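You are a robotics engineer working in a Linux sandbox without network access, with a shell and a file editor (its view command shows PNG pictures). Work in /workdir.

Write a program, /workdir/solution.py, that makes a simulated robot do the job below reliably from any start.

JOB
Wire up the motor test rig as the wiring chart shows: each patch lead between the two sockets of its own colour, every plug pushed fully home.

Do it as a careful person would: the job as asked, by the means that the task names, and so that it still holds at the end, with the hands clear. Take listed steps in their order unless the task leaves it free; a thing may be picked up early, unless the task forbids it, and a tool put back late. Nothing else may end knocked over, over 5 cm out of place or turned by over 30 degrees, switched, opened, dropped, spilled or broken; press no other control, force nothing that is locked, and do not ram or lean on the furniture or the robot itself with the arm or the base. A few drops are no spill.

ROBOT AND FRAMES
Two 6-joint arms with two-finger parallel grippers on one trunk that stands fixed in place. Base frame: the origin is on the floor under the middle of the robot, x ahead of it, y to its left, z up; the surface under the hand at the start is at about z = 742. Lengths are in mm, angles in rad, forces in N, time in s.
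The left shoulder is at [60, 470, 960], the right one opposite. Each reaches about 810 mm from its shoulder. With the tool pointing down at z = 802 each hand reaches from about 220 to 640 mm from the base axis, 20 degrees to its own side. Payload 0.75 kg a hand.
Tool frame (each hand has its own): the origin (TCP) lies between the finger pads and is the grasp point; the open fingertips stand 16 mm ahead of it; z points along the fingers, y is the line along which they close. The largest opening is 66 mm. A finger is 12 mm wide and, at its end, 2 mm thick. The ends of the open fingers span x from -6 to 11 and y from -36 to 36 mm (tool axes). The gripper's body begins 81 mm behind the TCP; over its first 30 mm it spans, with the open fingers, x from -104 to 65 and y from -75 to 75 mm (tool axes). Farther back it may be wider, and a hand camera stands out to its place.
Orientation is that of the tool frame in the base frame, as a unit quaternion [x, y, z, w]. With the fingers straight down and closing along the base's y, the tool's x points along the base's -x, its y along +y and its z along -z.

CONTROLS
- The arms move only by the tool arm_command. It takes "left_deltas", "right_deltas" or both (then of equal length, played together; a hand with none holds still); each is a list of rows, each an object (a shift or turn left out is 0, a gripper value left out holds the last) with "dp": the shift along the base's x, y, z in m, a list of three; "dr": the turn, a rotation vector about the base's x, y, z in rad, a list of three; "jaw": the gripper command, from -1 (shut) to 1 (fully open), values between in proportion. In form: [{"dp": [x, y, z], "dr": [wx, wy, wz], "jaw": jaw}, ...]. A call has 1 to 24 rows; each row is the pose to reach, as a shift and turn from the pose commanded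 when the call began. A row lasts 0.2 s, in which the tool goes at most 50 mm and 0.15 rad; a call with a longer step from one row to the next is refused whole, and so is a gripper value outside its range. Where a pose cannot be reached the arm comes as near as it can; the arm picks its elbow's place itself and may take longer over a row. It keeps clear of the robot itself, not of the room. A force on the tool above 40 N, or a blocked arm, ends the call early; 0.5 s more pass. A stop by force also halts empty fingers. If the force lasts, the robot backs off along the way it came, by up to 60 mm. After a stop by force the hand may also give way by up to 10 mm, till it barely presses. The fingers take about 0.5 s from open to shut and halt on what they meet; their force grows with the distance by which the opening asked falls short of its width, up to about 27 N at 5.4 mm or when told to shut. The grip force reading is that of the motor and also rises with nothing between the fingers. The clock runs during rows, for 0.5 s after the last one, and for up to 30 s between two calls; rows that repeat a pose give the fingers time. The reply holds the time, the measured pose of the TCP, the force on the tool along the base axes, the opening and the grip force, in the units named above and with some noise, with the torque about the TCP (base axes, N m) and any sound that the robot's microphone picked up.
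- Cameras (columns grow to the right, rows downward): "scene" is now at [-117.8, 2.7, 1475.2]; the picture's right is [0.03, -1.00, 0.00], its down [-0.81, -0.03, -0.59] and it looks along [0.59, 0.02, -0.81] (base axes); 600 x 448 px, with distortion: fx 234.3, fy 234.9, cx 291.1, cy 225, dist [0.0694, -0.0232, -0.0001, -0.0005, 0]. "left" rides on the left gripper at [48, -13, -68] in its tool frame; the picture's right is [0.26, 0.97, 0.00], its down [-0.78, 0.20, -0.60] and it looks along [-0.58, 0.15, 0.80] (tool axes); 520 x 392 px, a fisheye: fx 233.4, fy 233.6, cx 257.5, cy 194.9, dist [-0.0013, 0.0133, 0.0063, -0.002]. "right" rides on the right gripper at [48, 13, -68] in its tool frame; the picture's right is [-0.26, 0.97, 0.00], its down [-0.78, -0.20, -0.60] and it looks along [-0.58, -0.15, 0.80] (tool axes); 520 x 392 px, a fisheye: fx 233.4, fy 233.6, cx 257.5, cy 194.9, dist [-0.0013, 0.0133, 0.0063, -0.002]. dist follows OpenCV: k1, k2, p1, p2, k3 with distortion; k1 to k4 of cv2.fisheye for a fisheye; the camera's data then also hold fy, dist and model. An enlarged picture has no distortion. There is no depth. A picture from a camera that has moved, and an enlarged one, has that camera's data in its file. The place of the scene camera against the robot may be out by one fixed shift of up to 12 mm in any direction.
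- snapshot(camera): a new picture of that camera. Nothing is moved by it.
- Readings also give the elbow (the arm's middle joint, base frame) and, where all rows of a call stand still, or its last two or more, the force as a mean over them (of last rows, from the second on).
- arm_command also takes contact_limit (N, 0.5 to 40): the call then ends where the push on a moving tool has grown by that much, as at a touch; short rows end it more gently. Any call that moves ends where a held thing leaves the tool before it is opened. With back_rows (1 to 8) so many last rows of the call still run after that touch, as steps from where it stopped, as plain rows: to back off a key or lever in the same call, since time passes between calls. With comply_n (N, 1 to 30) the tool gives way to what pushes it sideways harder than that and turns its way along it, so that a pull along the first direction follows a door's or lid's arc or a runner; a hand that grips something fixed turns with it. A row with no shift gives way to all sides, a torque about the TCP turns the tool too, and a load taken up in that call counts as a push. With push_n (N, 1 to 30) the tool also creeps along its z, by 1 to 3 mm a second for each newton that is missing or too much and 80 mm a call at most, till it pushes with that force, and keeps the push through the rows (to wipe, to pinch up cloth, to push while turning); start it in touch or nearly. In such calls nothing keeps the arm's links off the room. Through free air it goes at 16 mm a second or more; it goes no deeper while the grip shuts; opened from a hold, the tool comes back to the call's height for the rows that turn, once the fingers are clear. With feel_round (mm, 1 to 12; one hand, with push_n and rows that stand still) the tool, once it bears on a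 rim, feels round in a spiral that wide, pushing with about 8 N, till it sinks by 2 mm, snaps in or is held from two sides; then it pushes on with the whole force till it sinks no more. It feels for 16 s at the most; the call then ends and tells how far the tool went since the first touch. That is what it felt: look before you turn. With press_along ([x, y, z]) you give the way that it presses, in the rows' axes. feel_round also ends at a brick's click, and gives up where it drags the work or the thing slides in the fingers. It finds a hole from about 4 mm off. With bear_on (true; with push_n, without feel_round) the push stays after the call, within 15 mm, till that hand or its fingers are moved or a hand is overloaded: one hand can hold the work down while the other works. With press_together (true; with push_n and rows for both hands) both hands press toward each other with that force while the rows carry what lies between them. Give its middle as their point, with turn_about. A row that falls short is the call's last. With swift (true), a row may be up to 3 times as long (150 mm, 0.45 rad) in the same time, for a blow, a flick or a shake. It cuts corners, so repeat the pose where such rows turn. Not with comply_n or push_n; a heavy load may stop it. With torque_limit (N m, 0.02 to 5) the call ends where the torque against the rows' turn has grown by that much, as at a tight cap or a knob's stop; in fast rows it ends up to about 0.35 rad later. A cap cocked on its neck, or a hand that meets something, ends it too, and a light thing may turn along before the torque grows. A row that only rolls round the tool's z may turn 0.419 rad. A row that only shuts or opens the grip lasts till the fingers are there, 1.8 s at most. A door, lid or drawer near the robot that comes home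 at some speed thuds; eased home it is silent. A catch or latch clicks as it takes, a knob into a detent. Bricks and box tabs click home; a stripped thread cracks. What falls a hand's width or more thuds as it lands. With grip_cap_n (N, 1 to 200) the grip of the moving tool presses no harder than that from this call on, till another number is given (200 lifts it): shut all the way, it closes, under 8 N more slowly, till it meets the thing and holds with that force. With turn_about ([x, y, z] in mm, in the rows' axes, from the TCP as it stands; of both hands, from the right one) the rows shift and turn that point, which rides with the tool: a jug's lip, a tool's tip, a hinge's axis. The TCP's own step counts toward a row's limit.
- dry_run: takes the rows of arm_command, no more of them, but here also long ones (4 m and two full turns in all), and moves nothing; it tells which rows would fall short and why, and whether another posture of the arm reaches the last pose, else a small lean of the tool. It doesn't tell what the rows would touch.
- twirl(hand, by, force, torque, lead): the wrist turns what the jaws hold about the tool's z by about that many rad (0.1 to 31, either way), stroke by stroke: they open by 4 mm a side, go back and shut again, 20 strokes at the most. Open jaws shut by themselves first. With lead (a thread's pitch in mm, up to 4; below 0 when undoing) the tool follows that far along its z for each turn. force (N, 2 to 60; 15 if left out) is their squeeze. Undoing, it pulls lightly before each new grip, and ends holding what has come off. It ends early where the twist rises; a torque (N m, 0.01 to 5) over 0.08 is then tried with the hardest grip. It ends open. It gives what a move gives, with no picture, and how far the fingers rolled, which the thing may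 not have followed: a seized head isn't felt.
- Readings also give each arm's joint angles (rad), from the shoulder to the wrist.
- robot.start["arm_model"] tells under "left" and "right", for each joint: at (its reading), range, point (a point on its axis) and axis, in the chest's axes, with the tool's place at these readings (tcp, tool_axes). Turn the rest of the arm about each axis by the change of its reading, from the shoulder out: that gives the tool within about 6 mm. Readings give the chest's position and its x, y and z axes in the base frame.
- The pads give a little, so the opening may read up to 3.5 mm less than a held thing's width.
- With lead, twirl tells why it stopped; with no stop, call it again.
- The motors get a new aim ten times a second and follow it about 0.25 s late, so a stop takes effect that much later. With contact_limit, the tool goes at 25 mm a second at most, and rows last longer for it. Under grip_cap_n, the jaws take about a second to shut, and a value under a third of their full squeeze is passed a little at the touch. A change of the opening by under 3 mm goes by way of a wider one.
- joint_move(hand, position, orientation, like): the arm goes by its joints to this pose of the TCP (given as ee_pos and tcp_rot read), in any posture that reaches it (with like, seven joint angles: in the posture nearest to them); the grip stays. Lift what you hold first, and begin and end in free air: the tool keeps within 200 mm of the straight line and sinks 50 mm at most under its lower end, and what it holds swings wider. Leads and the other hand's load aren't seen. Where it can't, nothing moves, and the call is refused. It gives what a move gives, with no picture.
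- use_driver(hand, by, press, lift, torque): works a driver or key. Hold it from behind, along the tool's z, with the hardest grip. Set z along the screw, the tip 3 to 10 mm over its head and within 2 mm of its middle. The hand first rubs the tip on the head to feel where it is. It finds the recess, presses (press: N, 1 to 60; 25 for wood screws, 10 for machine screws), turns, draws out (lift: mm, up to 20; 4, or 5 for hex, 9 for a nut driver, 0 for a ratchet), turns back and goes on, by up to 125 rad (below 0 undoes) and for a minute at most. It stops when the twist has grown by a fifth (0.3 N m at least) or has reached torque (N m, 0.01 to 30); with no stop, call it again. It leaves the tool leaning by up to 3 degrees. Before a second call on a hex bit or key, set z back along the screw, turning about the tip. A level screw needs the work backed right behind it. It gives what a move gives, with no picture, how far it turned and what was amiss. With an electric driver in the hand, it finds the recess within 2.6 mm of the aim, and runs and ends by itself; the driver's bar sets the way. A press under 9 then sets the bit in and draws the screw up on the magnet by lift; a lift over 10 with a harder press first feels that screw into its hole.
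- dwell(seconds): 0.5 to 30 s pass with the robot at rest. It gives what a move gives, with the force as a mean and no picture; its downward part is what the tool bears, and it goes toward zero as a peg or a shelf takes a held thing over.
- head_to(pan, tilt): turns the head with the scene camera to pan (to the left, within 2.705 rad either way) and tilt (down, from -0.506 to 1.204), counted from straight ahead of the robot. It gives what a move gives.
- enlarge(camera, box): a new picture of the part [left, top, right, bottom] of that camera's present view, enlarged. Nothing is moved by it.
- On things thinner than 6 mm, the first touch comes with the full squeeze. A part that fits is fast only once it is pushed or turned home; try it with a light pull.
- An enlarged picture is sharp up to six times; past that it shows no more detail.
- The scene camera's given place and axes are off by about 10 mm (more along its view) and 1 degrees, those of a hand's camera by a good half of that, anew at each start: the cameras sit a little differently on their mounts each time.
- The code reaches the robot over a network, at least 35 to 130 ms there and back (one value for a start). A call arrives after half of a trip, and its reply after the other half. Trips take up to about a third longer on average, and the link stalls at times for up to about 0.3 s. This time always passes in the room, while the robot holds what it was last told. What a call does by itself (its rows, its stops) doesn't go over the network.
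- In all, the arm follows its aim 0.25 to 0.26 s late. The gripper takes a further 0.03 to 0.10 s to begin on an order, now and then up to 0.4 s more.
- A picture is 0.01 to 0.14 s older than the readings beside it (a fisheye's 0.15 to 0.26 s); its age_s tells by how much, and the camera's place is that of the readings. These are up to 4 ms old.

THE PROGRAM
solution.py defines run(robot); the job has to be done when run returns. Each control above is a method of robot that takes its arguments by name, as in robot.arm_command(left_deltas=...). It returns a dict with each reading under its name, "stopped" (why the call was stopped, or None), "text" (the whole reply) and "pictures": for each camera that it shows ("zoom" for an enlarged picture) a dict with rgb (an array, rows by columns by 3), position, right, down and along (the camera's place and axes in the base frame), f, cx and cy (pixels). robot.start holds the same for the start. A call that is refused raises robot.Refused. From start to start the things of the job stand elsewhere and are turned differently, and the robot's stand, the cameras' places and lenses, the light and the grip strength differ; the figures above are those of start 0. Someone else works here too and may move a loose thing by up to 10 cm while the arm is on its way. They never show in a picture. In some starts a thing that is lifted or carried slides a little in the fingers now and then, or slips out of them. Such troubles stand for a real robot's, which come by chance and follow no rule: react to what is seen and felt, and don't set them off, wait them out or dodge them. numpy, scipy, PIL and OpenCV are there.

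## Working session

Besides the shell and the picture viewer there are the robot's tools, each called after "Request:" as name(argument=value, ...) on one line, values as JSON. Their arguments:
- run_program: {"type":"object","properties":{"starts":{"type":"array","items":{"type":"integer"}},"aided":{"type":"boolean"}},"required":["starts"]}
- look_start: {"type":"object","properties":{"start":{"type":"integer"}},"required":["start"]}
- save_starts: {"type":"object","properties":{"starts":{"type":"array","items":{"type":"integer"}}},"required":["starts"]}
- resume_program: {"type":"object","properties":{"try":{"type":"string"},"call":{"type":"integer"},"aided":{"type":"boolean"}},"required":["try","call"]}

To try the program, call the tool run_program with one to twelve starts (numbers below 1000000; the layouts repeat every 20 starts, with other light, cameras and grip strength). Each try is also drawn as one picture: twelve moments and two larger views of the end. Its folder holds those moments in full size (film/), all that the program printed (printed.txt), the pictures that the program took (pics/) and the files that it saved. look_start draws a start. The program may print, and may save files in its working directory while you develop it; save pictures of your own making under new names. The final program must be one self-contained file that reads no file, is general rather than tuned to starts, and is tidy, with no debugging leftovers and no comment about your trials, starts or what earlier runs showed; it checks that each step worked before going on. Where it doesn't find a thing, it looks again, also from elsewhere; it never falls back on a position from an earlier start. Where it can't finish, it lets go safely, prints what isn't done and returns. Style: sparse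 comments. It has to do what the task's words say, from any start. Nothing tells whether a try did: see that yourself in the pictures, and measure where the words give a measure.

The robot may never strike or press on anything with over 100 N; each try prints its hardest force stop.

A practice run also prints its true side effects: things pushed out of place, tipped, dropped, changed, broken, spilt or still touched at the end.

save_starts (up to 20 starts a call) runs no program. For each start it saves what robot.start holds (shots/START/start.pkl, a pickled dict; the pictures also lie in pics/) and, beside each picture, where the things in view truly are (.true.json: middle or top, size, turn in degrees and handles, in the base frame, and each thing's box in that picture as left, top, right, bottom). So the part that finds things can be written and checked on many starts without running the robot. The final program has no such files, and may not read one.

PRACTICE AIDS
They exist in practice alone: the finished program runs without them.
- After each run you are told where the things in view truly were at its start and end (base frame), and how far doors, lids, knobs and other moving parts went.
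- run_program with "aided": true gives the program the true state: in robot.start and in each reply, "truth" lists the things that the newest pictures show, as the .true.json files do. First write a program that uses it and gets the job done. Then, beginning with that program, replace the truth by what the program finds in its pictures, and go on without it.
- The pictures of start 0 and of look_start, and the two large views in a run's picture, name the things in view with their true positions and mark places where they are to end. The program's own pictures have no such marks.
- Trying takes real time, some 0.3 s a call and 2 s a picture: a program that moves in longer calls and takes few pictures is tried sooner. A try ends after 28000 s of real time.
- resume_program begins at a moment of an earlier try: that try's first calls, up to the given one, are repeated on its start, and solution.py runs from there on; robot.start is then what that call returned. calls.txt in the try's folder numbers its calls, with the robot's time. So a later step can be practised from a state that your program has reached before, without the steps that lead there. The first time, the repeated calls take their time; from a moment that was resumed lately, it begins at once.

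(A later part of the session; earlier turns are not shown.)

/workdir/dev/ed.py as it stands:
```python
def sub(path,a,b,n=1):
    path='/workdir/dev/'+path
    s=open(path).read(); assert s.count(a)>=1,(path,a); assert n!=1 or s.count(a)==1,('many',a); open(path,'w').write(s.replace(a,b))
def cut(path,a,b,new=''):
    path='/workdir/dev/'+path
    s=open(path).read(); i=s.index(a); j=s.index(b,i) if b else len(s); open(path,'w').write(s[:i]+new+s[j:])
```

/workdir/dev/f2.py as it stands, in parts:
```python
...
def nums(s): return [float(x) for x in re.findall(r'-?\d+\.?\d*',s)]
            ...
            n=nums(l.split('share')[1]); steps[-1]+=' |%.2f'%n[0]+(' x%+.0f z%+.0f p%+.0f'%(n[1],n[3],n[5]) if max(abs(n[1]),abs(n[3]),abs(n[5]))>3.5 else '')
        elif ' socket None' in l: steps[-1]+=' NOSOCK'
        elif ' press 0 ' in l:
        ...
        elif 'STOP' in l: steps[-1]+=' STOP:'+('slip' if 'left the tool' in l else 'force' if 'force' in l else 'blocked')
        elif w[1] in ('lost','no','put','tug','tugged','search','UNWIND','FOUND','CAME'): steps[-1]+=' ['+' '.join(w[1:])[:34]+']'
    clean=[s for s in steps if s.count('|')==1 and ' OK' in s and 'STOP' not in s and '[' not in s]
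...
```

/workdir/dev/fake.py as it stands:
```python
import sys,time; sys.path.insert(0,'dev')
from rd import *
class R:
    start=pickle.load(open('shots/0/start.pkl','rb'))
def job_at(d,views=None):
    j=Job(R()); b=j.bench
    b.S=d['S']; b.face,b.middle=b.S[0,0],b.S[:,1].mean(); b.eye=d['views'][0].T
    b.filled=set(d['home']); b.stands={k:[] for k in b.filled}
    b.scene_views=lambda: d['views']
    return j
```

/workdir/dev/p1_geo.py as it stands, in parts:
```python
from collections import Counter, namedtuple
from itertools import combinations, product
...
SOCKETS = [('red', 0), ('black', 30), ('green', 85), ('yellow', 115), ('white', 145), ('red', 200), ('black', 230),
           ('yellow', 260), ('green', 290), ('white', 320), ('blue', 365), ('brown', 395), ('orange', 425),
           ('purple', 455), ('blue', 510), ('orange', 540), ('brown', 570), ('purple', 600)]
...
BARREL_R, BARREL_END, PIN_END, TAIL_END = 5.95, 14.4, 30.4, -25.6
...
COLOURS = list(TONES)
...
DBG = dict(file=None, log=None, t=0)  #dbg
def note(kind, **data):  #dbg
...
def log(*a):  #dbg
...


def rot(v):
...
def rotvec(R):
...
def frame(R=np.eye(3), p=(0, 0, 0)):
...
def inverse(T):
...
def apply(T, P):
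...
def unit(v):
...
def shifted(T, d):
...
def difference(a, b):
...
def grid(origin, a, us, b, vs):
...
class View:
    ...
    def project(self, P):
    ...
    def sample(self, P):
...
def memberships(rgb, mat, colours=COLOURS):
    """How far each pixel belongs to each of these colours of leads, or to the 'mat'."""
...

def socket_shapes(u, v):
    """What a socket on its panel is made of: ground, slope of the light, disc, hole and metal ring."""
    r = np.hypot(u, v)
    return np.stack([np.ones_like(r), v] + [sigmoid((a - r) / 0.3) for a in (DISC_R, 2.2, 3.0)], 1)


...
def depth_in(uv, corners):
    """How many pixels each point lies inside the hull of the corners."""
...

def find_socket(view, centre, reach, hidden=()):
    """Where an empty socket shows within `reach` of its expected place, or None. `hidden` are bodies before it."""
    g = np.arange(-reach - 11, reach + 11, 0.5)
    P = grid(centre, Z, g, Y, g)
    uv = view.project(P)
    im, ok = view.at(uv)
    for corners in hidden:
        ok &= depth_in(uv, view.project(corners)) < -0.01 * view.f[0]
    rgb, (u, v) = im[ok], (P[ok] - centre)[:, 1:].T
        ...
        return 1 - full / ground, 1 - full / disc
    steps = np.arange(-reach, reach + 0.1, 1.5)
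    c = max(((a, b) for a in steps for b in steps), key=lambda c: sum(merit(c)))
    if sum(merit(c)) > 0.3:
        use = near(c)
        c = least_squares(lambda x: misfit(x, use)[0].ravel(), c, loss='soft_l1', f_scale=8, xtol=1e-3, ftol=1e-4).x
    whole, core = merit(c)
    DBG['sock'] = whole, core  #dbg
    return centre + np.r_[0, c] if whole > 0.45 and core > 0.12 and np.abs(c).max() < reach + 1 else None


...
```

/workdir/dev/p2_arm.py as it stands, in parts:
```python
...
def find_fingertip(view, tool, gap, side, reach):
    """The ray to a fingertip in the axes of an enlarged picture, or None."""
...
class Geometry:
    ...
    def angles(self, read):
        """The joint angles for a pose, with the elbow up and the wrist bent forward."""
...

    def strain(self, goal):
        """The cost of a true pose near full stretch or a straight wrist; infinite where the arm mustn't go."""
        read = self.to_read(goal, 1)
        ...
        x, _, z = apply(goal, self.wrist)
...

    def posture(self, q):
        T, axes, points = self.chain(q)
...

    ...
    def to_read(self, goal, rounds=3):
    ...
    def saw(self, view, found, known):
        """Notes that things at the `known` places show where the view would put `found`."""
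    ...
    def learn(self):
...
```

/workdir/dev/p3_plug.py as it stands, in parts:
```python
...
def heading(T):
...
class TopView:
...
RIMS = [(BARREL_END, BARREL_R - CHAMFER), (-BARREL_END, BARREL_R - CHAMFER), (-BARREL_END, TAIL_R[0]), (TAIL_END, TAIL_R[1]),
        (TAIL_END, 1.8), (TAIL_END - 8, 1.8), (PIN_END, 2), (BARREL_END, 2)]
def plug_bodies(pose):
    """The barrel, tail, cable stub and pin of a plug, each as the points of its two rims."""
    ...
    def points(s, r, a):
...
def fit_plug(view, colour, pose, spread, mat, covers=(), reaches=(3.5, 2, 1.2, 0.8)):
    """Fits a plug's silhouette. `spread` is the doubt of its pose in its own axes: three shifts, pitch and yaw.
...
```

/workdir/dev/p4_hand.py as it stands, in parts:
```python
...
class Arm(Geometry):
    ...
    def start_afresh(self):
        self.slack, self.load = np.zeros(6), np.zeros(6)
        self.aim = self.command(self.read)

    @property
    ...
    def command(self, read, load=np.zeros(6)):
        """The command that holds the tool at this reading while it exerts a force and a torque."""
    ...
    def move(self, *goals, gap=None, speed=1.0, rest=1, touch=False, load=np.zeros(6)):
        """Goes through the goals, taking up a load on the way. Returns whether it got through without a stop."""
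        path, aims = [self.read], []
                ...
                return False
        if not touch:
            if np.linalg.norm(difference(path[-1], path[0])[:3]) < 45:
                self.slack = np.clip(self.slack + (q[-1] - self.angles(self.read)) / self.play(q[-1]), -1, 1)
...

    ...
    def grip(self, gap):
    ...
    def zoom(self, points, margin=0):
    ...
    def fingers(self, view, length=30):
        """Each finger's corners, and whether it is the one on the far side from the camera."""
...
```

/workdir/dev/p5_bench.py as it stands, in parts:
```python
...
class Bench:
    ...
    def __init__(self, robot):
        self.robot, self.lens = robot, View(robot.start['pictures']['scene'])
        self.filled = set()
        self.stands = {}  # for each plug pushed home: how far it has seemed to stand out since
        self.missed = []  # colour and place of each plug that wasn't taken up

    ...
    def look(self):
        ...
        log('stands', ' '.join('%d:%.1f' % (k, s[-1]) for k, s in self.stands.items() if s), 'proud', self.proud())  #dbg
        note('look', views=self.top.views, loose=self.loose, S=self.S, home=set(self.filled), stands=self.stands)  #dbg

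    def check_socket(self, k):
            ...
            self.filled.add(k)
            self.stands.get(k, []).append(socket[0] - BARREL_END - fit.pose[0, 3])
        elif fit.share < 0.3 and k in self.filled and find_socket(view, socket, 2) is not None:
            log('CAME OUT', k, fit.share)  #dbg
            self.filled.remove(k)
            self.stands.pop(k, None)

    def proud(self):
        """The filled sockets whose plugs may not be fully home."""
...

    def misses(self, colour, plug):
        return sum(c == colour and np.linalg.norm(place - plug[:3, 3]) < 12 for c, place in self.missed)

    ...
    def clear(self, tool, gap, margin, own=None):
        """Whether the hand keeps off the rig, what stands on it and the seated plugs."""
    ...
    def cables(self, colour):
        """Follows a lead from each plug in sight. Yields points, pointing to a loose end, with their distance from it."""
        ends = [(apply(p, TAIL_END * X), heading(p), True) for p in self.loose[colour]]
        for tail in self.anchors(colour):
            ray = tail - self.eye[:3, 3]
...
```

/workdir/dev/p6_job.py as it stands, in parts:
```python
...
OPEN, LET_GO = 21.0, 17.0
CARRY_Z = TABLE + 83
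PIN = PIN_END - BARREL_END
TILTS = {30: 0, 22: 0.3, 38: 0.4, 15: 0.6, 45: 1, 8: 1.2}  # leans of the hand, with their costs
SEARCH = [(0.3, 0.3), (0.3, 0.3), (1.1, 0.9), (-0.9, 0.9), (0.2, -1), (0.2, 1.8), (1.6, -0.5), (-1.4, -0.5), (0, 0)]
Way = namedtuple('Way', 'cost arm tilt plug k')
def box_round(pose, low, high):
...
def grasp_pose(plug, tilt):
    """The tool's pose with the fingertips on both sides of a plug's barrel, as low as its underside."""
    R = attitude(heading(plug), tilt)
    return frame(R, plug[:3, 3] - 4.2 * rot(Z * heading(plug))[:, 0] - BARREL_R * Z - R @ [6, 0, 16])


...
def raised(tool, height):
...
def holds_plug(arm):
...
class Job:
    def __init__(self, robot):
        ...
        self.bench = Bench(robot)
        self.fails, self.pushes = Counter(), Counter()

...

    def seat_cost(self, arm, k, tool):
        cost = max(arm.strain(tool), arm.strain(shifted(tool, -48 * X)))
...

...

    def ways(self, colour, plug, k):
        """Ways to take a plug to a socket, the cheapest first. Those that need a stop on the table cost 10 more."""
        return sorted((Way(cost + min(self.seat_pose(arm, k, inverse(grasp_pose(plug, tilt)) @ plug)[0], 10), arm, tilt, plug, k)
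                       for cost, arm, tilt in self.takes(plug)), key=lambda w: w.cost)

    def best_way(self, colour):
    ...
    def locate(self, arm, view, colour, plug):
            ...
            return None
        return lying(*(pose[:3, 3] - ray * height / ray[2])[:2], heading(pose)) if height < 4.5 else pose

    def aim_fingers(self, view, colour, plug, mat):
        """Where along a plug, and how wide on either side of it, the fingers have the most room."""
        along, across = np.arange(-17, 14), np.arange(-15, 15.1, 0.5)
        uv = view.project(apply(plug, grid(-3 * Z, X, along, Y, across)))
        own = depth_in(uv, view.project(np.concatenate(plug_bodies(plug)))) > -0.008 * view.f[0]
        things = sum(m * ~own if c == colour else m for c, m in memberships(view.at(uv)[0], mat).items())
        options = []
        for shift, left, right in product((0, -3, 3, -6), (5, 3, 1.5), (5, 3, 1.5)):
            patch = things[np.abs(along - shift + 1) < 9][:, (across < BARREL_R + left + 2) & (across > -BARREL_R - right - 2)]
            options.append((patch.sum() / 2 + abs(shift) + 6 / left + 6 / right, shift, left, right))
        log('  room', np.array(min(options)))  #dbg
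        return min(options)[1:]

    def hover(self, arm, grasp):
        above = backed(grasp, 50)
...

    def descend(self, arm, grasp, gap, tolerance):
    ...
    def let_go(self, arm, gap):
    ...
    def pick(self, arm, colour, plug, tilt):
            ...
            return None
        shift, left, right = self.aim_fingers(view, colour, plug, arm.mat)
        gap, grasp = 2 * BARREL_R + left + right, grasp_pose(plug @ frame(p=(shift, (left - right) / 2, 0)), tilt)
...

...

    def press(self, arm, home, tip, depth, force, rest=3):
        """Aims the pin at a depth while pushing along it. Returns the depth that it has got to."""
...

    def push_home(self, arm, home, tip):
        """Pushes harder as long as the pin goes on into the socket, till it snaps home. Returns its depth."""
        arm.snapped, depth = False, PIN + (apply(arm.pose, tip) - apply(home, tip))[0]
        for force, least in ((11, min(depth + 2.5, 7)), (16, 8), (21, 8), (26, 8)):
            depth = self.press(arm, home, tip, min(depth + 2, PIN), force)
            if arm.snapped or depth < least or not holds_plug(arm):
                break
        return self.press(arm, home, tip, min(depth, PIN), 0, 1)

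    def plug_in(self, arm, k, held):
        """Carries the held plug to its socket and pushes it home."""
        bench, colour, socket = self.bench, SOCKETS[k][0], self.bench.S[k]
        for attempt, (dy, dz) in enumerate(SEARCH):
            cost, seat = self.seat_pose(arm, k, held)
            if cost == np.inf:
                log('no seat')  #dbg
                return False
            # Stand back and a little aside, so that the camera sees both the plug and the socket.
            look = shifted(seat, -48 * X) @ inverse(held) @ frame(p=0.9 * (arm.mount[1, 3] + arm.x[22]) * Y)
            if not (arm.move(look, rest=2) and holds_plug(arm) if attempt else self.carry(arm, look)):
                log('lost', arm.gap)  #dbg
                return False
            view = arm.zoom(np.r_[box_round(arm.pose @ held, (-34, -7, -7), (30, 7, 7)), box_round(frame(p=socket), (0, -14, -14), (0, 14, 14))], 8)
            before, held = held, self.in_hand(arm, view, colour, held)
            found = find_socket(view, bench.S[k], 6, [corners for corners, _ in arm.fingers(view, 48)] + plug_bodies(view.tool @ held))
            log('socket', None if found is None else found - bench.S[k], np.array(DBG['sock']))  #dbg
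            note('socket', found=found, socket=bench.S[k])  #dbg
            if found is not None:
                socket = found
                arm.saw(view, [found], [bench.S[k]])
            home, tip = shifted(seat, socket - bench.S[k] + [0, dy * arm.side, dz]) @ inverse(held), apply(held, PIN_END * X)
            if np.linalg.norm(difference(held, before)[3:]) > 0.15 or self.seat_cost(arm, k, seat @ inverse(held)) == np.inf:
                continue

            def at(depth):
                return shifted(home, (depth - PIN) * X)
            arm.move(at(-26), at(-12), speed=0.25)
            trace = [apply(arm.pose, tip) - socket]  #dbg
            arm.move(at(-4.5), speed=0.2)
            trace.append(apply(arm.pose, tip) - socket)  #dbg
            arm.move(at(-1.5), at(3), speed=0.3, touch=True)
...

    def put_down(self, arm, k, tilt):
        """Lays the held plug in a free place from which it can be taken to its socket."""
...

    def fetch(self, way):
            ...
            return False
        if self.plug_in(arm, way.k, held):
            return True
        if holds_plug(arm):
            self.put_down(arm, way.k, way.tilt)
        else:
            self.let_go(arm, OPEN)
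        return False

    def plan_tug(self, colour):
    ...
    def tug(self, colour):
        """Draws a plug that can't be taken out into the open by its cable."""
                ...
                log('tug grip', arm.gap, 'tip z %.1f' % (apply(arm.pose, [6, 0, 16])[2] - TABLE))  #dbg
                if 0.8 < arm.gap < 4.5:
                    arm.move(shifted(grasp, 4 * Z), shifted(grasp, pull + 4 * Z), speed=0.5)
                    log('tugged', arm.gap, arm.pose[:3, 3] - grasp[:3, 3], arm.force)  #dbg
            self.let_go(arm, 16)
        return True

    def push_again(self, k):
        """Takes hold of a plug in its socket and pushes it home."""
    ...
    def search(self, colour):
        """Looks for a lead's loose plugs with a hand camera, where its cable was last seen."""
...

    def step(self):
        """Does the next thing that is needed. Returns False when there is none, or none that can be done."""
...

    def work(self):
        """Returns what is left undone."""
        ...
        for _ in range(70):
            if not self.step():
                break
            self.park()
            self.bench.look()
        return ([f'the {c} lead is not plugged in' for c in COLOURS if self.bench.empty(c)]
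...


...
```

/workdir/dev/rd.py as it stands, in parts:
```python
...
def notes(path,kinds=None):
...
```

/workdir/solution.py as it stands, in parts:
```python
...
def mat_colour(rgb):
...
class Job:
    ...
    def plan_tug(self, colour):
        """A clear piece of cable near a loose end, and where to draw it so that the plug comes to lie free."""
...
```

View /workdir/view/b.png

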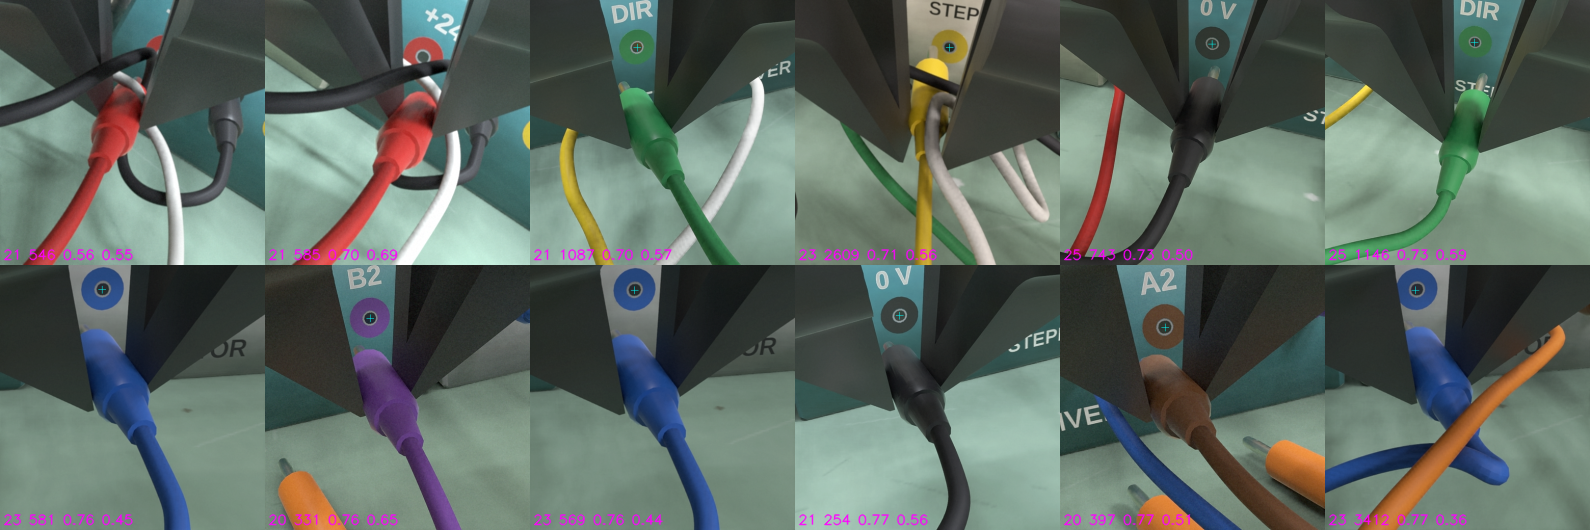

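```bash
cd /workdir && cp -r dev/p?_*.py dev/old/ && python3 - <<'E'
import sys; sys.path.insert(0,'dev')
from ed import *
# geo
sub('p1_geo.py','def find_socket(view, centre, reach, hidden=()):','def find_socket(view, centre, reach, hidden=(), least=0.45):')
sub('p1_geo.py','if whole > 0.45 and core > 0.12 and','if whole > least and core > least - 0.33 and')
sub('p1_geo.py','''def socket_shapes(u, v):''','''def strange(rgb, mat, colour, own=True):
    """How far each pixel shows a lead, whatever the light on it. Where `own`, this colour doesn't count."""
    return np.min([sum(m * np.logical_not(own) if c == colour else m for c, m in memberships(rgb, mat * light).items())
                   for light in (1.5, 1, 0.6, 0.35)], 0)


def socket_shapes(u, v):''')
# arm
cut('p2_arm.py','    def strain(self','    def posture','''    def strain(self, goal, leeway=0.0):
        """The cost of a true pose near full stretch or a straight wrist; infinite where the arm mustn't go."""
        read = self.to_read(goal, 1)
        q, reach = np.abs(self.angles(read)), np.linalg.norm(apply(read, self.wrist) - self.points[1])
        x, _, z = apply(goal, self.wrist)
        if max((abs(reach - 394) - 194) / 150, abs(q[4] - 1.15) - 0.9, q[3] - 2.3, q[5] - 2.8) > leeway or (x < 185 and z < 960):
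            return np.inf
        return max(reach - 545, 0) / 30 + max(0.45 - q[4], 0) * 5

''')
# plug
open('dev/p3_plug.py','a').write('''

def standing_out(view, socket):
    """How far the plug in a socket stands out, from the shading at its rims; None if they don't show."""
    outs, a = np.arange(-1.5, 12, 0.1), np.linspace(-0.7, 0.7, 9)
    arc, score = np.c_[0 * a, np.sin(a), np.cos(a)], 0
    for (s, r), shade, sign in ((RIMS[0], 0.2, 1), (RIMS[1], 1.4, -1), (RIMS[3], -0.4, -1)):
        P = socket + (s - BARREL_END - shade - outs)[:, None, None] * X + r * arc
        near, far = (np.log(view.sample(P + d * X)[0].mean(-1) + 15) for d in (-0.8, 0.8))
        score += sign * np.median(near - far, 1)
    return outs[score.argmax()] if score.max() > 0.55 else None


def overlaid(view, colour, pose, mat, covers):
    """The share of the barrel's visible side that other leads cover."""
    eye = apply(inverse(pose), view.T[:3, 3])
    a = np.arctan2(eye[2], eye[1]) + np.linspace(-0.8, 0.8, 9)
    uv = view.project(apply(pose, np.arange(-13, 14, 0.5)[:, None, None] * X + BARREL_R * np.c_[0 * a, np.cos(a), np.sin(a)]))
    shown = np.all([depth_in(uv, view.project(corners)) < -4 for corners, _ in covers], 0)
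    return (strange(view.at(uv)[0], mat, colour) * shown).sum() / max(shown.sum(), 1)
''')
# hand
sub('p4_hand.py','Returns whether it got through without a stop."""','Returns whether nothing stopped it or held it back."""')
sub('p4_hand.py','''        if not touch:
            if np''','''        there = np.linalg.norm(difference(path[-1], self.read)[:3]) < 9
        if not there: log('HELD BACK', difference(path[-1], self.read)[:3], touch)  #dbg
        if not touch and (there or self.gap > 14):
            if np''')
sub('p4_hand.py','''            self.aim = self.command(self.read)
        return True''','''            self.aim = self.command(self.read)
        return there''')
# bench
sub('p5_bench.py','''            self.stands.get(k, []).append(socket[0] - BARREL_END - fit.pose[0, 3])
''','''            out = standing_out(view, socket)
            if out is not None and k in self.stands:
                self.stands[k].append(out)
''')
cut('p5_bench.py','    def proud(self)','    def misses','''    def proud(self, limit=1.0):
        """The filled sockets whose plugs may stand out by more than the limit, or have crept out by half of it."""
        def out(stands):
            return stands and max(stands[-1], 1.8 * (stands[-1] - np.median(stands[:3]))) > limit
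        return [k for k in sorted(self.filled) if k not in self.stands or out(self.stands[k])]

''')
sub('p5_bench.py','''        ends = [(apply(p, TAIL_END * X), heading(p), True) for p in self.loose[colour]]
''','''        plugs = [p for p in self.loose[colour] if self.misses(colour, p)] or self.loose[colour]
        ends = [(apply(p, TAIL_END * X), heading(p), True) for p in plugs]
''')
# job
sub('p6_job.py','SEARCH = [(0.3, 0.3), (0.3, 0.3), (1.1, 0.9), (-0.9, 0.9), (0.2, -1), (0.2, 1.8), (1.6, -0.5), (-1.4, -0.5), (0, 0)]',
 'SEARCH = [(-0.3, 0.7), (-0.3, 0.7), (0.7, 0.3), (-1.3, 1.2), (0.4, 1.8), (-0.6, -0.6), (1.4, -0.4), (-1.9, 0)]  # outward, upward')
sub('p6_job.py','plug[:3, 3] - 4.2 * rot','plug[:3, 3] - 5.5 * rot')
sub('p6_job.py','self.fails, self.pushes = Counter(), Counter()','self.fails, self.stuck, self.pushes = Counter(), Counter(), Counter()')
cut('p6_job.py','    def seat_cost','    def ways','''    def seat_cost(self, arm, k, tool, spare=False):
        leeway, margin = (0, 3.5) if spare else (0.05, 1)
        cost = max(arm.strain(tool, leeway), arm.strain(shifted(tool, -48 * X), leeway))
        return cost if cost < np.inf and self.bench.clear(tool, LET_GO, margin, k) else np.inf

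    def seat_pose(self, arm, k, held, spare=False):
        """The cheapest turn of a held plug about its pin that lets the arm seat it, as (cost, the plug's pose)."""
        seats = {roll: frame(rot(-X * np.radians(roll) * arm.side), self.bench.S[k] - BARREL_END * X) for roll in (0, 8, -8, 15, -15, 22)}
        return min(((abs(roll) / 16 + self.seat_cost(arm, k, seat @ inverse(held), spare), seat) for roll, seat in seats.items()),
                   key=lambda o: o[0])

''')
sub('p6_job.py','inverse(grasp_pose(plug, tilt)) @ plug)[0], 10)','inverse(grasp_pose(plug, tilt)) @ plug, True)[0], 10)')
sub('p6_job.py','if height < 4.5 else pose','if height < 3.5 else pose')
cut('p6_job.py','    def aim_fingers','    def hover','''    def aim_fingers(self, view, colour, plug, mat):
        """Where the fingers have the most room, as (what is still in their way, shift along the plug, room left and right)."""
        along, across = np.arange(-17, 14), np.arange(-15, 15.1, 0.5)
        uv = view.project(apply(plug, grid(-3 * Z, X, along, Y, across)))
        things = strange(view.at(uv)[0], mat, colour, depth_in(uv, view.project(np.concatenate(plug_bodies(plug)))) > -0.008 * view.f[0])
        options = []
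        for shift, left, right in product((0, -2.5, -5), (5, 3, 1.5), (5, 3, 1.5)):
            patch = things[np.abs(along - shift + 2) < 9][:, (across < BARREL_R + left + 2) & (across > -BARREL_R - right - 2)]
            options.append((patch.sum() / 2 - shift + 6 / left + 6 / right, shift, left, right))
        log('  room', np.array(min(options)))  #dbg
        return min(options)

''')
cut('p6_job.py','        shift, left, right = self.aim_fingers','    def press','''        blocked, shift, left, right = self.aim_fingers(view, colour, plug, arm.mat)
        if blocked > 45 and self.fails[colour] < 7:
            log('covered')  #dbg
            self.stuck[colour] += 1
            return None
        gap, grasp = 2 * BARREL_R + left + right, grasp_pose(plug @ frame(p=(shift, (left - right) / 2, 0)), tilt)
        if self.bench.clear(grasp, gap, 2) and self.descend(arm, grasp, gap, 0.6 + 0.3 * min(left, right)):
            arm.grip(0)
            log('shut', arm.gap, arm.pose[:3, 3] - grasp[:3, 3], arm.force)  #dbg
            held = inverse(frame(grasp[:3, :3], [*arm.pose[:2, 3], grasp[2, 3]])) @ plug
            held[1, 3] = 0
            held = self.draw_out(arm, colour, held) if holds_plug(arm) else None
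            if held is not None:
                return held
        self.let_go(arm, gap)
        return None

    def draw_out(self, arm, colour, held):
        """Draws the held plug out from under other leads. Returns how it lies in the fingers; None if a lead came along."""
        out = shifted(arm.pose, 28 * unit(arm.pose[:3, 0] * [1, 1, 0]) + 4 * Z)
        out[0, 3] = min(out[0, 3], self.bench.face - 85)
        if not (arm.move(out, rest=0, touch=True) and holds_plug(arm)):
            return None
        view, held = self.in_hand(arm, colour, held)
        share = overlaid(view, colour, view.tool @ held, arm.mat, arm.fingers(view))
        log('overlaid %.2f' % share)  #dbg
        if share > 0.08 and self.fails[colour] < 9:
            log('trapped')  #dbg
            self.stuck[colour] += 1
            return None
        return held

    def carry(self, arm, goal):
        return arm.move(raised(arm.pose, CARRY_Z), raised(goal, CARRY_Z), goal, rest=2) and holds_plug(arm)

    def in_hand(self, arm, colour, held, also=np.zeros((0, 3))):
        """Takes a picture of the held plug and of other points. Returns it, and how the plug lies in the fingers."""
        view = arm.zoom(np.r_[box_round(arm.pose @ held, (-34, -7, -7), (30, 7, 7)), also], 8)
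        fits, mat = [], arm.mat * (0.55 if colour == 'white' else 1)
        for x, z, pitch in ((0, 0, 0), (5, 0, 0), (-5, 0, 0), (0, 0, 0.2), (0, 0, -0.2), (0, -4, 0), (0, 4, 0), (0, 0, 0.4), (0, 0, -0.4), (-10, 0, 0)):
            guess = view.tool @ held @ frame(rot(Y * pitch), (x, 0, z))
            fits.append(fit_plug(view, colour, guess, [2.5, 0.3, 1.5, 0.08, 0.008], mat, arm.fingers(view)))
            if fits[-1].share > 0.85:
                break
        pose, share, _ = min(fits, key=lambda f: f.misfit)
        seen = inverse(view.tool) @ pose
        log('held' if len(also) else 'drawn', 'share %.2f' % share, (inverse(held) @ seen)[:3, 3], np.degrees(rotvec((inverse(held) @ seen)[:3, :3])), 'q', arm.q)  #dbg
        note('held' if len(also) else 'drawn', view=view, hand=arm.hand, colour=colour, held=held, seen=pose, gap=arm.gap, mat=arm.mat)  #dbg
        return view, seen if share > 0.5 else held

''')
cut('p6_job.py','    def press','    def put_down','''    def push_home(self, arm, home, tip):
        """Pushes harder as long as the pin goes on into the socket, till it snaps home. Returns its depth."""
        def depth():
            return PIN + (apply(arm.pose, tip) - apply(home, tip))[0]

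        def press(force, beyond, rest):
            free = arm.move(shifted(home, min(depth() + beyond - PIN, 0) * X), load=force * np.r_[X, np.cross(home[:3, :3] @ tip, X)], touch=True, rest=rest)
            log('  press', force, '0', PIN * X + apply(arm.pose, tip) - apply(home, tip), np.degrees(difference(arm.pose, home)[3:]), arm.force, 'SNAP' * arm.snapped)  #dbg
            return free
        arm.snapped = False
        for force, least in ((11, min(depth() + 2.5, 7)), (16, 8), (21, 8), (26, 8)):
            if not (press(force, 2, 3) and least < depth() < PIN + 2.5 and holds_plug(arm)) or arm.snapped:
                break
        press(0, 0, 1)
        return depth()

    def enter(self, arm, home, tip):
        """Brings the pin to the mouth of the socket, slowly enough for the joints to follow evenly."""
        def at(depth):
            return shifted(home, (depth - PIN) * X)
        if not (arm.move(at(-26), at(-12), speed=0.25) and arm.move(at(-4.5), speed=0.2)):
            return False
        log('entry', apply(arm.pose, tip) - apply(at(0), tip))  #dbg
        return arm.move(at(-1.5), at(3), speed=0.3, touch=True)

    def plug_in(self, arm, k, held):
        """Carries the held plug to its socket and pushes it in. Returns whether it is in."""
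        bench, colour, socket = self.bench, SOCKETS[k][0], self.bench.S[k]
        for attempt, (dy, dz) in enumerate(SEARCH):
            cost, seat = self.seat_pose(arm, k, held)
            if cost == np.inf:
                log('no seat')  #dbg
                return False
            # Stand back and a little aside, so that the camera sees both the plug and the socket.
            look = shifted(seat, -48 * X) @ inverse(held) @ frame(p=0.9 * (arm.mount[1, 3] + arm.x[22]) * Y)
            if not (arm.move(look, rest=2) and holds_plug(arm) if attempt else self.carry(arm, look)):
                log('lost', arm.gap)  #dbg
                return False
            before = held
            view, held = self.in_hand(arm, colour, held, box_round(frame(p=socket), (0, -14, -14), (0, 14, 14)))
            found = find_socket(view, bench.S[k], 6, [corners for corners, _ in arm.fingers(view, 48)] + plug_bodies(view.tool @ held), 0.62)
            log('socket', None if found is None else found - bench.S[k], np.array(DBG['sock']))  #dbg
            note('socket', found=found, socket=bench.S[k])  #dbg
            if found is not None:
                socket = found
                arm.saw(view, [found], [bench.S[k]])
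            if np.linalg.norm(difference(held, before)[3:]) > 0.15 or self.seat_cost(arm, k, seat @ inverse(held)) == np.inf:
                continue
            home, tip = shifted(seat, socket - bench.S[k] + [0, dy * arm.side, dz]) @ inverse(held), apply(held, PIN_END * X)
            entered = self.enter(arm, home, tip)
            first = apply(arm.pose, tip) - socket  #dbg
            depth = self.push_home(arm, home, tip) if entered else 0
            note('entry', trace=[first, apply(arm.pose, tip) - socket], tool=arm.pose, held=held, socket=socket, q=arm.q, k=k, off=(dy * arm.side, dz), hand=arm.hand, snapped=arm.snapped, found=found)  #dbg
            if depth > 7 and not arm.snapped and holds_plug(arm):
                # It may have slid in the fingers instead of going in.
                held = self.in_hand(arm, colour, held)[1]
                depth = (apply(arm.pose @ held, PIN_END * X) - socket)[0]
            if arm.snapped or depth > 7:
                self.let_go(arm, LET_GO)
                bench.filled.add(k)
                if arm.snapped:
                    bench.stands[k] = []
                return True
            arm.move(shifted(home, -(PIN + 14) * X), speed=0.5, touch=True, rest=0)
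            if not (entered and holds_plug(arm)):
                log('lost at entry', arm.gap)  #dbg
                break
        return False

''')
sub('p6_job.py','''        if self.plug_in(arm, way.k, held):
            return True
        if holds_plug(arm):
            self.put_down(arm, way.k, way.tilt)
        else:
            self.let_go(arm, OPEN)
        return False
''','''        done = self.plug_in(arm, way.k, held)
        if not done and holds_plug(arm):
            self.put_down(arm, way.k, way.tilt)
        elif not done:
            self.let_go(arm, OPEN)
        arm.learn()
        return done
''')
sub('p6_job.py','''                if 0.8 < arm.gap < 4.5:
                    arm.move(shifted(grasp, 4 * Z), shifted(grasp, pull + 4 * Z), speed=0.5)
                    log('tugged', arm.gap, arm.pose[:3, 3] - grasp[:3, 3], arm.force)  #dbg
''','''                for part in np.linspace(0, pull, int(np.linalg.norm(pull) / 20) + 2):
                    if not (0.6 < arm.gap < 4.5 and arm.move(shifted(grasp, part + 4 * Z), rest=0, touch=True)):
                        break
                log('tugged', arm.gap, arm.pose[:3, 3] - grasp[:3, 3], arm.force)  #dbg
''')
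cut('p6_job.py','    def step(self)','    def work','''    def secure(self, limit):
        """Pushes home one of the plugs that stand out by more than the limit. Returns whether there was one."""
        proud = [k for k in self.bench.proud(limit) if self.pushes[k] < 3]
        if proud:
            self.push_again(proud[0])
        return bool(proud)

    def step(self):
        """Does the next thing that is needed. Returns False when there is none, or none that can be done."""
        bench = self.bench
        if self.secure(4):
            return True
        order = bench.order([c for c in COLOURS if self.fails[c] >= 4])
        log('order', order)  #dbg
        for colour in (c for c in order if self.fails[c] < 14):
            if not bench.loose[colour]:
                self.search(colour)
            way = self.best_way(colour)
            self.fails[colour] += 1
            if (way is None or self.stuck[colour] > 1) and self.tug(colour):
                self.stuck[colour] = 0
                return True
            if way is not None:
                self.stuck[colour] += 1
                if self.fetch(way):
                    self.fails[colour] = self.stuck[colour] = 0
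                return True
        return self.secure(1) or any(self.fails[c] < 14 for c in order)

''')
sub('p6_job.py','''            if not self.step():
                break
''','''            if not self.step():
                break
            if DBG['t'] > 2000: log('CAP'); break  #dbg
''')
sub('p5_bench.py','def proud(self, limit=1.0)','def proud(self, limit=1)')
E
python3 build.py && sed -n '/def push_again/,/def search/p' dev/p6_job.py
```

```text
1392 lines
    def push_again(self, k):
        """Takes hold of a plug in its socket and pushes it home."""
        bench = self.bench
        self.pushes[k] += 1
        out = (bench.stands.get(k) or [3])[-1]
        plug = frame(p=bench.S[k] - (BARREL_END + out) * X)
        options = [(cost + dear, arm, seat, held) for tilt, dear in TILTS.items() for held in [inverse(grasp_pose(plug, tilt)) @ plug]
                   for arm in self.arms for cost, seat in [self.seat_pose(arm, k, held)]]
        cost, arm, seat, held = min(options, key=lambda o: o[0])
        log('== again', k, out, cost, arm.hand)  #dbg
        home = seat @ inverse(held)
        grasp = shifted(home, -out * X)
        if cost == np.inf or not self.hover(arm, grasp):
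            return
        if self.descend(arm, shifted(grasp, 2.5 * Z), LET_GO, 1):
            arm.grip(0)
            log('shut', arm.gap, arm.pose[:3, 3] - grasp[:3, 3], arm.force)  #dbg
            if holds_plug(arm):
                self.push_home(arm, home, apply(held, PIN_END * X))
                bench.stands[k] = []
        self.let_go(arm, LET_GO)

    def search(self, colour):
```

```bash
cd /workdir && python3 - <<'E'
import sys; sys.path.insert(0,'dev')
from ed import *
sub('p1_geo.py','from collections import Counter, namedtuple','from collections import Counter, defaultdict, namedtuple')
sub('p5_bench.py','''        self.filled = set()
        self.stands = {}  # for each plug pushed home: how far it has seemed to stand out since
''','''        self.filled, self.pushed = set(), set()  # sockets with a plug; those where it was pushed home
        self.stands = defaultdict(list)  # for each socket: how far its plug has seemed to stand out
''')
sub('p5_bench.py','if out is not None and k in self.stands:','if out is not None:')
sub('p5_bench.py','''            self.stands.pop(k, None)
''','''            self.pushed.discard(k)
            self.stands[k] = []

    def note_push(self, k):
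        self.pushed.add(k)
        self.stands[k] = []
''')
sub('p5_bench.py','if k not in self.stands or out(self.stands[k])]','if k not in self.pushed or out(self.stands[k])]')
sub('p5_bench.py','stands=self.stands)','stands=dict(self.stands))')
sub('p6_job.py','''                if arm.snapped:
                    bench.stands[k] = []
''','''                if arm.snapped:
                    bench.note_push(k)
''')
sub('p6_job.py','''                bench.stands[k] = []
''','''                bench.note_push(k)
''')
sub('p6_job.py','out = (bench.stands.get(k) or [3])[-1]','out = (bench.stands[k] or [3])[-1]')
s=open('dev/f2.py').read()
s=s.replace("('lost','no','put','tug','tugged','search','UNWIND','FOUND','CAME')","('lost','no','put','tug','tugged','search','UNWIND','FOUND','CAME','covered','trapped','HELD','CAP')")
s=s.replace("        elif ' socket None'","""        elif ' drawn share' in l:
            n=nums(l.split('share')[1]); steps[-1]+=(' dr%.2f x%+.0f z%+.0f p%+.0f'%(n[0],n[1],n[3],n[5]) if max(abs(n[1]),abs(n[3]),abs(n[5]))>3.5 or n[0]<0.7 else '')
        elif ' socket None'""")
open('dev/f2.py','w').write(s)
s=open('dev/fake.py').read().replace("b.stands={k:[] for k in b.filled}","b.pushed=set(b.filled)")
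open('dev/fake.py','w').write(s)
E
python3 build.py; cat > dev/k6.py <<'E'
import sys; sys.path.insert(0,'dev')
from rd import *
import p2_arm
op=p2_arm.peak; last=[]
def pk(m):
    p=op(m); last.append(None if p is None else round(float(p[2]),3)); return p
p2_arm.peak=pk
for run in sys.argv[1:]:
    for k,t,d in notes(run,('tips','look')):
        if k=='look': break
        v=d['view']; last.clear()
        r=[find_fingertip(v,v.tool,d['gap'],s,14) for s in (1,-1)]
        print(run,d['hand'],last,[None if x is None else (x*90).round(1)[:2] for x in r])
E
python3 dev/k6.py runs/014* runs/013*; mkdir -p /tmp/oldp; git -C /workdir status 2>/dev/null | head -1; sed -n '/^def finger(/,/^def fingertips/p' dev/old/solution_014.py
```

```text
1397 lines
runs/014_start20 left [0.992, 0.937] [array([  8.9, -16.8]), array([ -9.5, -21.6])]
runs/014_start20 right [0.901, 0.888] [array([  6.3, -11.9]), array([-12.6,  -7.6])]
runs/014_start21 left [0.995, 0.982] [array([ 10.9, -14.9]), array([ -8.1, -19.6])]
runs/014_start21 right [0.957, 0.976] [array([  4.3, -19.6]), array([-13.5, -14.9])]
runs/014_start23 left [0.711, 0.766] [None, None]
runs/014_start23 left [0.782, 0.957] [None, array([ -8.7, -19.9])]
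runs/014_start23 left [0.987, 0.984] [array([ 10.6, -15.4]), array([ -8.7, -19.8])]
runs/014_start23 right [0.956, 0.969] [array([  4.9, -16.8]), array([-15.1, -12.2])]
runs/014_start25 left [0.971, 0.972] [array([  7.1, -13.9]), array([-12.3, -18.7])]
runs/014_start25 right [0.98, 0.989] [array([  8.6, -20.1]), array([-10. , -15.4])]
runs/013_start0 left [0.993, 0.954] [array([  7.9, -13.8]), array([ -9.8, -18.2])]
runs/013_start0 right [0.969, 0.935] [array([  8.4, -16.8]), array([-11.7, -11.9])]
runs/013_start1 left [0.767, 0.789] [None, None]
runs/013_start1 left [0.859, 0.98] [array([  5. , -14.2]), array([-13.8, -19. ])]
runs/013_start1 right [0.946, 0.977] [array([ 10.1, -17.5]), array([-10. , -12.6])]
runs/013_start3 left [0.705, 0.744] [None, None]
runs/013_start3 left [0.808, 0.962] [None, array([ -9.2, -18.4])]
runs/013_start3 left [0.988, 0.98] [array([  9.4, -13.7]), array([ -9.2, -18.4])]
runs/013_start3 right [0.977, 0.984] [array([  6.2, -15.3]), array([-12.6, -11.2])]
runs/013_start5 left [0.965, 0.981] [array([ 10.5, -11.8]), array([ -8.2, -16.4])]
runs/013_start5 right [0.947, 0.965] [array([  7.1, -25.1]), array([-12.1, -19.9])]
def finger(gap, side, length=30):
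    """Corners of the last part of a finger in the tool frame; the first is the tip nearest to the camera."""
    return np.array([[x * (6 + 0.133 * s), side * (gap / 2 + y * (0.8 + 0.607 * s)), 16 - s]
                     for s in (0, length) for x in (1, -1) for y in (0, 1)])


def fingertips(gap):
```

```bash
cd /workdir && cat > dev/n1.py <<'E'
import sys; sys.path.insert(0,'dev')
from fake import *
DBG['log']=sys.stdout
N=list(notes('runs/014_start20',('look','held','hover')))
L=[d for k,t,d in N if k=='look']
j=job_at(L[-1]); b=j.bench; b.look(); print(b.proud(), b.proud(4))
j=job_at(L[0]); b=j.bench; b.look(); t=time.time(); print(j.best_way('green')[:3], time.time()-t)
for c in COLOURS:
    w=j.best_way(c); print(c, None if w is None else (round(w.cost,1), w.arm.hand, w.tilt, w.k))
print(j.plan_tug('red')[2:])
d=[d for k,t,d in N if k=='hover'][0]; print(j.aim_fingers(d['view'],d['colour'],d['seen'],mat_colour(d['view'].rgb)))
d=[d for k,t,d in N if k=='held'][0]; a=j.arms[0]; a.gap=d['gap']; print(overlaid(d['view'],d['colour'],d['seen'],d['mat'],a.fingers(d['view'])))
E
python3 dev/n1.py; python3 -m pyflakes solution.py
```

```text
   0.0 stands 0:0.2 2:0.4 3:0.2 4:0.4 5:0.2 6:0.3 7:0.0 8:-0.2 9:0.4 10:0.4 11:0.3 12:0.3 13:0.1 14:0.0 15:-0.2 16:-0.2 17:0.1 proud []
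[] []
   0.0 stands  proud []
(np.float64(0.7468663077435511), <p4_hand.Arm object at 0x7f63e7c1f110>, 30) 0.14661288261413574
red (np.float64(2.1), 'left', 30, 5)
green (np.float64(0.7), 'left', 30, 2)
yellow (np.float64(1.8), 'left', 30, 3)
orange (np.float64(3.4), 'right', 22, 15)
blue (np.float64(1.1), 'right', 15, 14)
purple (np.float64(2.3), 'right', 38, 13)
brown (np.float64(2.4), 'right', 38, 11)
black (np.float64(2.1), 'left', 8, 1)
white (np.float64(0.5), 'left', 30, 4)
(array([-120.1 ,  -49.75,   -0.  ]), array([400.21, 146.11, 747.95]))
   0.0   room [2.81 0.   5.   5.  ]
(np.float32(2.809929), 0, 5, 5)
0.00014808694377423592
python3.13: No module named pyflakes
```

Request:
run_program(starts=[22,24,26,27])

```text
start 22: the program ran to its end; ended at 957 s after 648 calls; force stops 1, the hardest at 40 N; side effects: none; picture: runs/015_start22/film.png
truly, at the start (base frame, mm): red patch lead middle [281.0, 265.0, 745.0]; red plug middle [399.0, 275.0, 748.0], turned -88.0 degrees; red plug middle [387.0, 235.0, 748.0], turned -94.0 degrees; black patch lead middle [280.0, 454.0, 744.0]; black plug middle [392.0, 431.0, 748.0], turned -112.0 degrees; black plug middle [376.0, 392.0, 748.0], turned -112.0 degrees; yellow patch lead middle [352.0, 82.0, 744.0]; yellow plug middle [466.0, 103.0, 748.0], turned -97.0 degrees; yellow plug middle [461.0, 61.0, 748.0], turned -97.0 degrees; green patch lead middle [357.0, 319.0, 744.0]; green plug middle [453.0, 385.0, 748.0], turned -64.0 degrees; green plug middle [466.0, 344.0, 748.0], turned -66.0 degrees; white patch lead middle [260.0, 133.0, 744.0]; white plug middle [373.0, 152.0, 748.0], turned -91.0 degrees; white plug middle [372.0, 110.0, 748.0], turned -91.0 degrees;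 blue patch lead middle [317.0, -110.0, 744.0]
truly, at the end (base frame, mm): red patch lead middle [412.0, 273.0, 759.0]; red plug middle [508.0, 370.0, 784.0], turned -89.0 degrees; red plug middle [508.0, 170.0, 784.0], turned -90.0 degrees; black patch lead middle [441.0, 247.0, 761.0]; black plug middle [508.0, 140.0, 784.0], turned -90.0 degrees; black plug middle [507.0, 340.0, 784.0], turned -90.0 degrees; yellow patch lead middle [417.0, 178.0, 770.0]; yellow plug middle [508.0, 110.0, 784.0], turned -90.0 degrees; yellow plug middle [508.0, 255.0, 784.0], turned -90.0 degrees; green patch lead middle [427.0, 184.0, 773.0]; green plug middle [508.0, 285.0, 784.0], turned -90.0 degrees; green plug middle [508.0, 80.0, 784.0], turned -91.0 degrees; white patch lead middle [407.0, 132.0, 766.0]; white plug middle [508.0, 225.0, 784.0], turned -90.0 degrees; white plug middle [508.0, 50.0, 784.0], turned -90.0 degrees; blue patch lead middle [408.0, -72.0, 760.0]
All nine leads are plugged in.

start 24: the program ran to its end; ended at 931 s after 638 calls; force stops 2, the hardest at 40 N; side effects: none; picture: runs/015_start24/film.png
truly, at the start (base frame, mm): red patch lead middle [285.0, 149.0, 745.0]; red plug middle [397.0, 168.0, 748.0], turned -92.0 degrees; red plug middle [397.0, 125.0, 748.0], turned -91.0 degrees; black patch lead middle [331.0, 383.0, 744.0]; black plug middle [445.0, 383.0, 748.0], turned -101.0 degrees; black plug middle [437.0, 341.0, 748.0], turned -101.0 degrees; yellow patch lead middle [307.0, -30.0, 744.0]; yellow plug middle [417.0, 3.0, 748.0], turned -84.0 degrees; yellow plug middle [421.0, -39.0, 748.0], turned -84.0 degrees; green patch lead middle [319.0, 213.0, 744.0]; green plug middle [429.0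, 246.0, 748.0], turned -84.0 degrees; green plug middle [433.0, 204.0, 748.0], turned -84.0 degrees; white patch lead middle [358.0, 120.0, 744.0]; white plug middle [470.0, 145.0, 748.0], turned -88.0 degrees; white plug middle [471.0, 103.0, 748.0], turned -88.0 degrees; blue patch lead middle [276.0, -242.0, 744.0]
truly, at the end (base frame, mm): red patch lead middle [411.0, 171.0, 765.0]; red plug middle [508.0, 270.0, 784.0], turned -90.0 degrees; red plug middle [508.0, 70.0, 784.0], turned -90.0 degrees; black patch lead middle [426.0, 140.0, 766.0]; black plug middle [508.0, 40.0, 784.0], turned -90.0 degrees; black plug middle [508.0, 240.0, 784.0], turned -90.0 degrees; yellow patch lead middle [402.0, 83.0, 767.0]; yellow plug middle [508.0, 155.0, 784.0], turned -90.0 degrees; yellow plug middle [508.0, 10.0, 784.0], turned -90.0 degrees; green patch lead middle [433.0, 86.0, 768.0]; green plug middle [508.0, -20.0, 784.0], turned -90.0 degrees; green plug middle [508.0, 185.0, 784.0], turned -90.0 degrees; white patch lead middle [392.0, 119.0, 752.0]; white plug middle [488.0, 153.0, 748.0], turned -90.0 degrees; white plug middle [508.0, 125.0, 784.0], turned -90.0 degrees; blue patch lead middle [404.0, -175.0, 764.0]
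Not done: the white lead is not plugged in

start 26: the program ran to its end; ended at 1373 s after 899 calls; force stops 0; side effects: none; picture: runs/015_start26/film.png
truly, at the start (base frame, mm): red patch lead middle [279.0, 121.0, 744.0]; red plug middle [392.0, 104.0, 748.0], turned -110.0 degrees; red plug middle [378.0, 64.0, 748.0], turned -110.0 degrees; black patch lead middle [441.0, 283.0, 744.0]; black plug middle [546.0, 329.0, 748.0], turned -77.0 degrees; black plug middle [555.0, 288.0, 748.0], turned -77.0 degrees; yellow patch lead middle [338.0, -139.0, 745.0]; yellow plug middle [426.0, -67.0, 748.0], turned -65.0 degrees; yellow plug middle [448.0, -103.0, 748.0], turned -61.0 degrees; green patch lead middle [350.0, 234.0, 744.0]; green plug middle [458.0, 195.0, 748.0], turned -121.0 degrees; green plug middle [436.0, 158.0, 748.0], turned -121.0 degrees; white patch lead middle [356.0, -16.0, 744.0]; white plug middle [465.0, 19.0, 748.0], turned -83.0 degrees; white plug middle [471.0, -23.0, 748.0], turned -83.0 degrees; blue patch lead middle [292.0, -203.0, 746.0]
truly, at the end (base frame, mm): red patch lead middle [411.0, 115.0, 764.0]; red plug middle [508.0, 220.0, 784.0], turned -89.0 degrees; red plug middle [508.0, 20.0, 784.0], turned -90.0 degrees; black patch lead middle [418.0, 94.0, 761.0]; black plug middle [508.0, 190.0, 784.0], turned -90.0 degrees; black plug middle [508.0, -10.0, 784.0], turned -90.0 degrees; yellow patch lead middle [411.0, 19.0, 761.0]; yellow plug middle [508.0, -40.0, 784.0], turned 90.0 degrees; yellow plug middle [508.0, 105.0, 784.0], turned 90.0 degrees; green patch lead middle [433.0, 34.0, 763.0]; green plug middle [508.0, -70.0, 784.0], turned -90.0 degrees; green plug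 middle [508.0, 135.0, 784.0], turned -90.0 degrees; white patch lead middle [407.0, -12.0, 764.0]; white plug middle [508.0, 75.0, 784.0], turned -90.0 degrees; white plug middle [508.0, -100.0, 784.0], turned -90.0 degrees; blue patch lead middle [419.0, -218.0, 767.0]
All nine leads are plugged in.

start 27: the program ran to its end; ended at 1049 s after 660 calls; force stops 0; side effects: none; picture: runs/015_start27/film.png
truly, at the start (base frame, mm): red patch lead middle [347.0, 153.0, 744.0]; red plug middle [461.0, 160.0, 748.0], turned -97.0 degrees; red plug middle [456.0, 119.0, 748.0], turned -97.0 degrees; black patch lead middle [366.0, 286.0, 744.0]; black plug middle [454.0, 357.0, 748.0], turned -67.0 degrees; black plug middle [476.0, 320.0, 748.0], turned -61.0 degrees; yellow patch lead middle [294.0, -7.0, 744.0]; yellow plug middle [408.0, 4.0, 748.0], turned -95.0 degrees; yellow plug middle [404.0, -38.0, 748.0], turned -95.0 degrees; green patch lead middle [295.0, 254.0, 745.0]; green plug middle [407.0, 248.0, 748.0], turned -104.0 degrees; green plug middle [400.0, 205.0, 748.0], turned -105.0 degrees; white patch lead middle [307.0, 62.0, 744.0]; white plug middle [419.0, 88.0, 748.0], turned -87.0 degrees; white plug middle [421.0, 46.0, 748.0], turned -87.0 degrees; blue patch lead middle [288.0, -235.0, 744.0]
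truly, at the end (base frame, mm): red patch lead middle [410.0, 171.0, 765.0]; red plug middle [508.0, 270.0, 784.0], turned -90.0 degrees; red plug middle [508.0, 70.0, 784.0], turned -90.0 degrees; black patch lead middle [427.0, 139.0, 766.0]; black plug middle [508.0, 40.0, 784.0], turned -90.0 degrees; black plug middle [508.0, 240.0, 784.0], turned -90.0 degrees; yellow patch lead middle [403.0, 80.0, 765.0]; yellow plug middle [508.0, 155.0, 784.0], turned -90.0 degrees; yellow plug middle [508.0, 10.0, 784.0], turned -91.0 degrees; green patch lead middle [433.0, 81.0, 766.0]; green plug middle [508.0, -20.0, 784.0], turned -90.0 degrees; green plug middle [508.0, 185.0, 784.0], turned -89.0 degrees; white patch lead middle [413.0, 33.0, 758.0]; white plug middle [508.0, 125.0, 784.0], turned -90.0 degrees; white plug middle [508.0, -50.0, 784.0], turned -90.0 degrees; blue patch lead middle [404.0, -162.0, 763.0]
All nine leads are plugged in.
```

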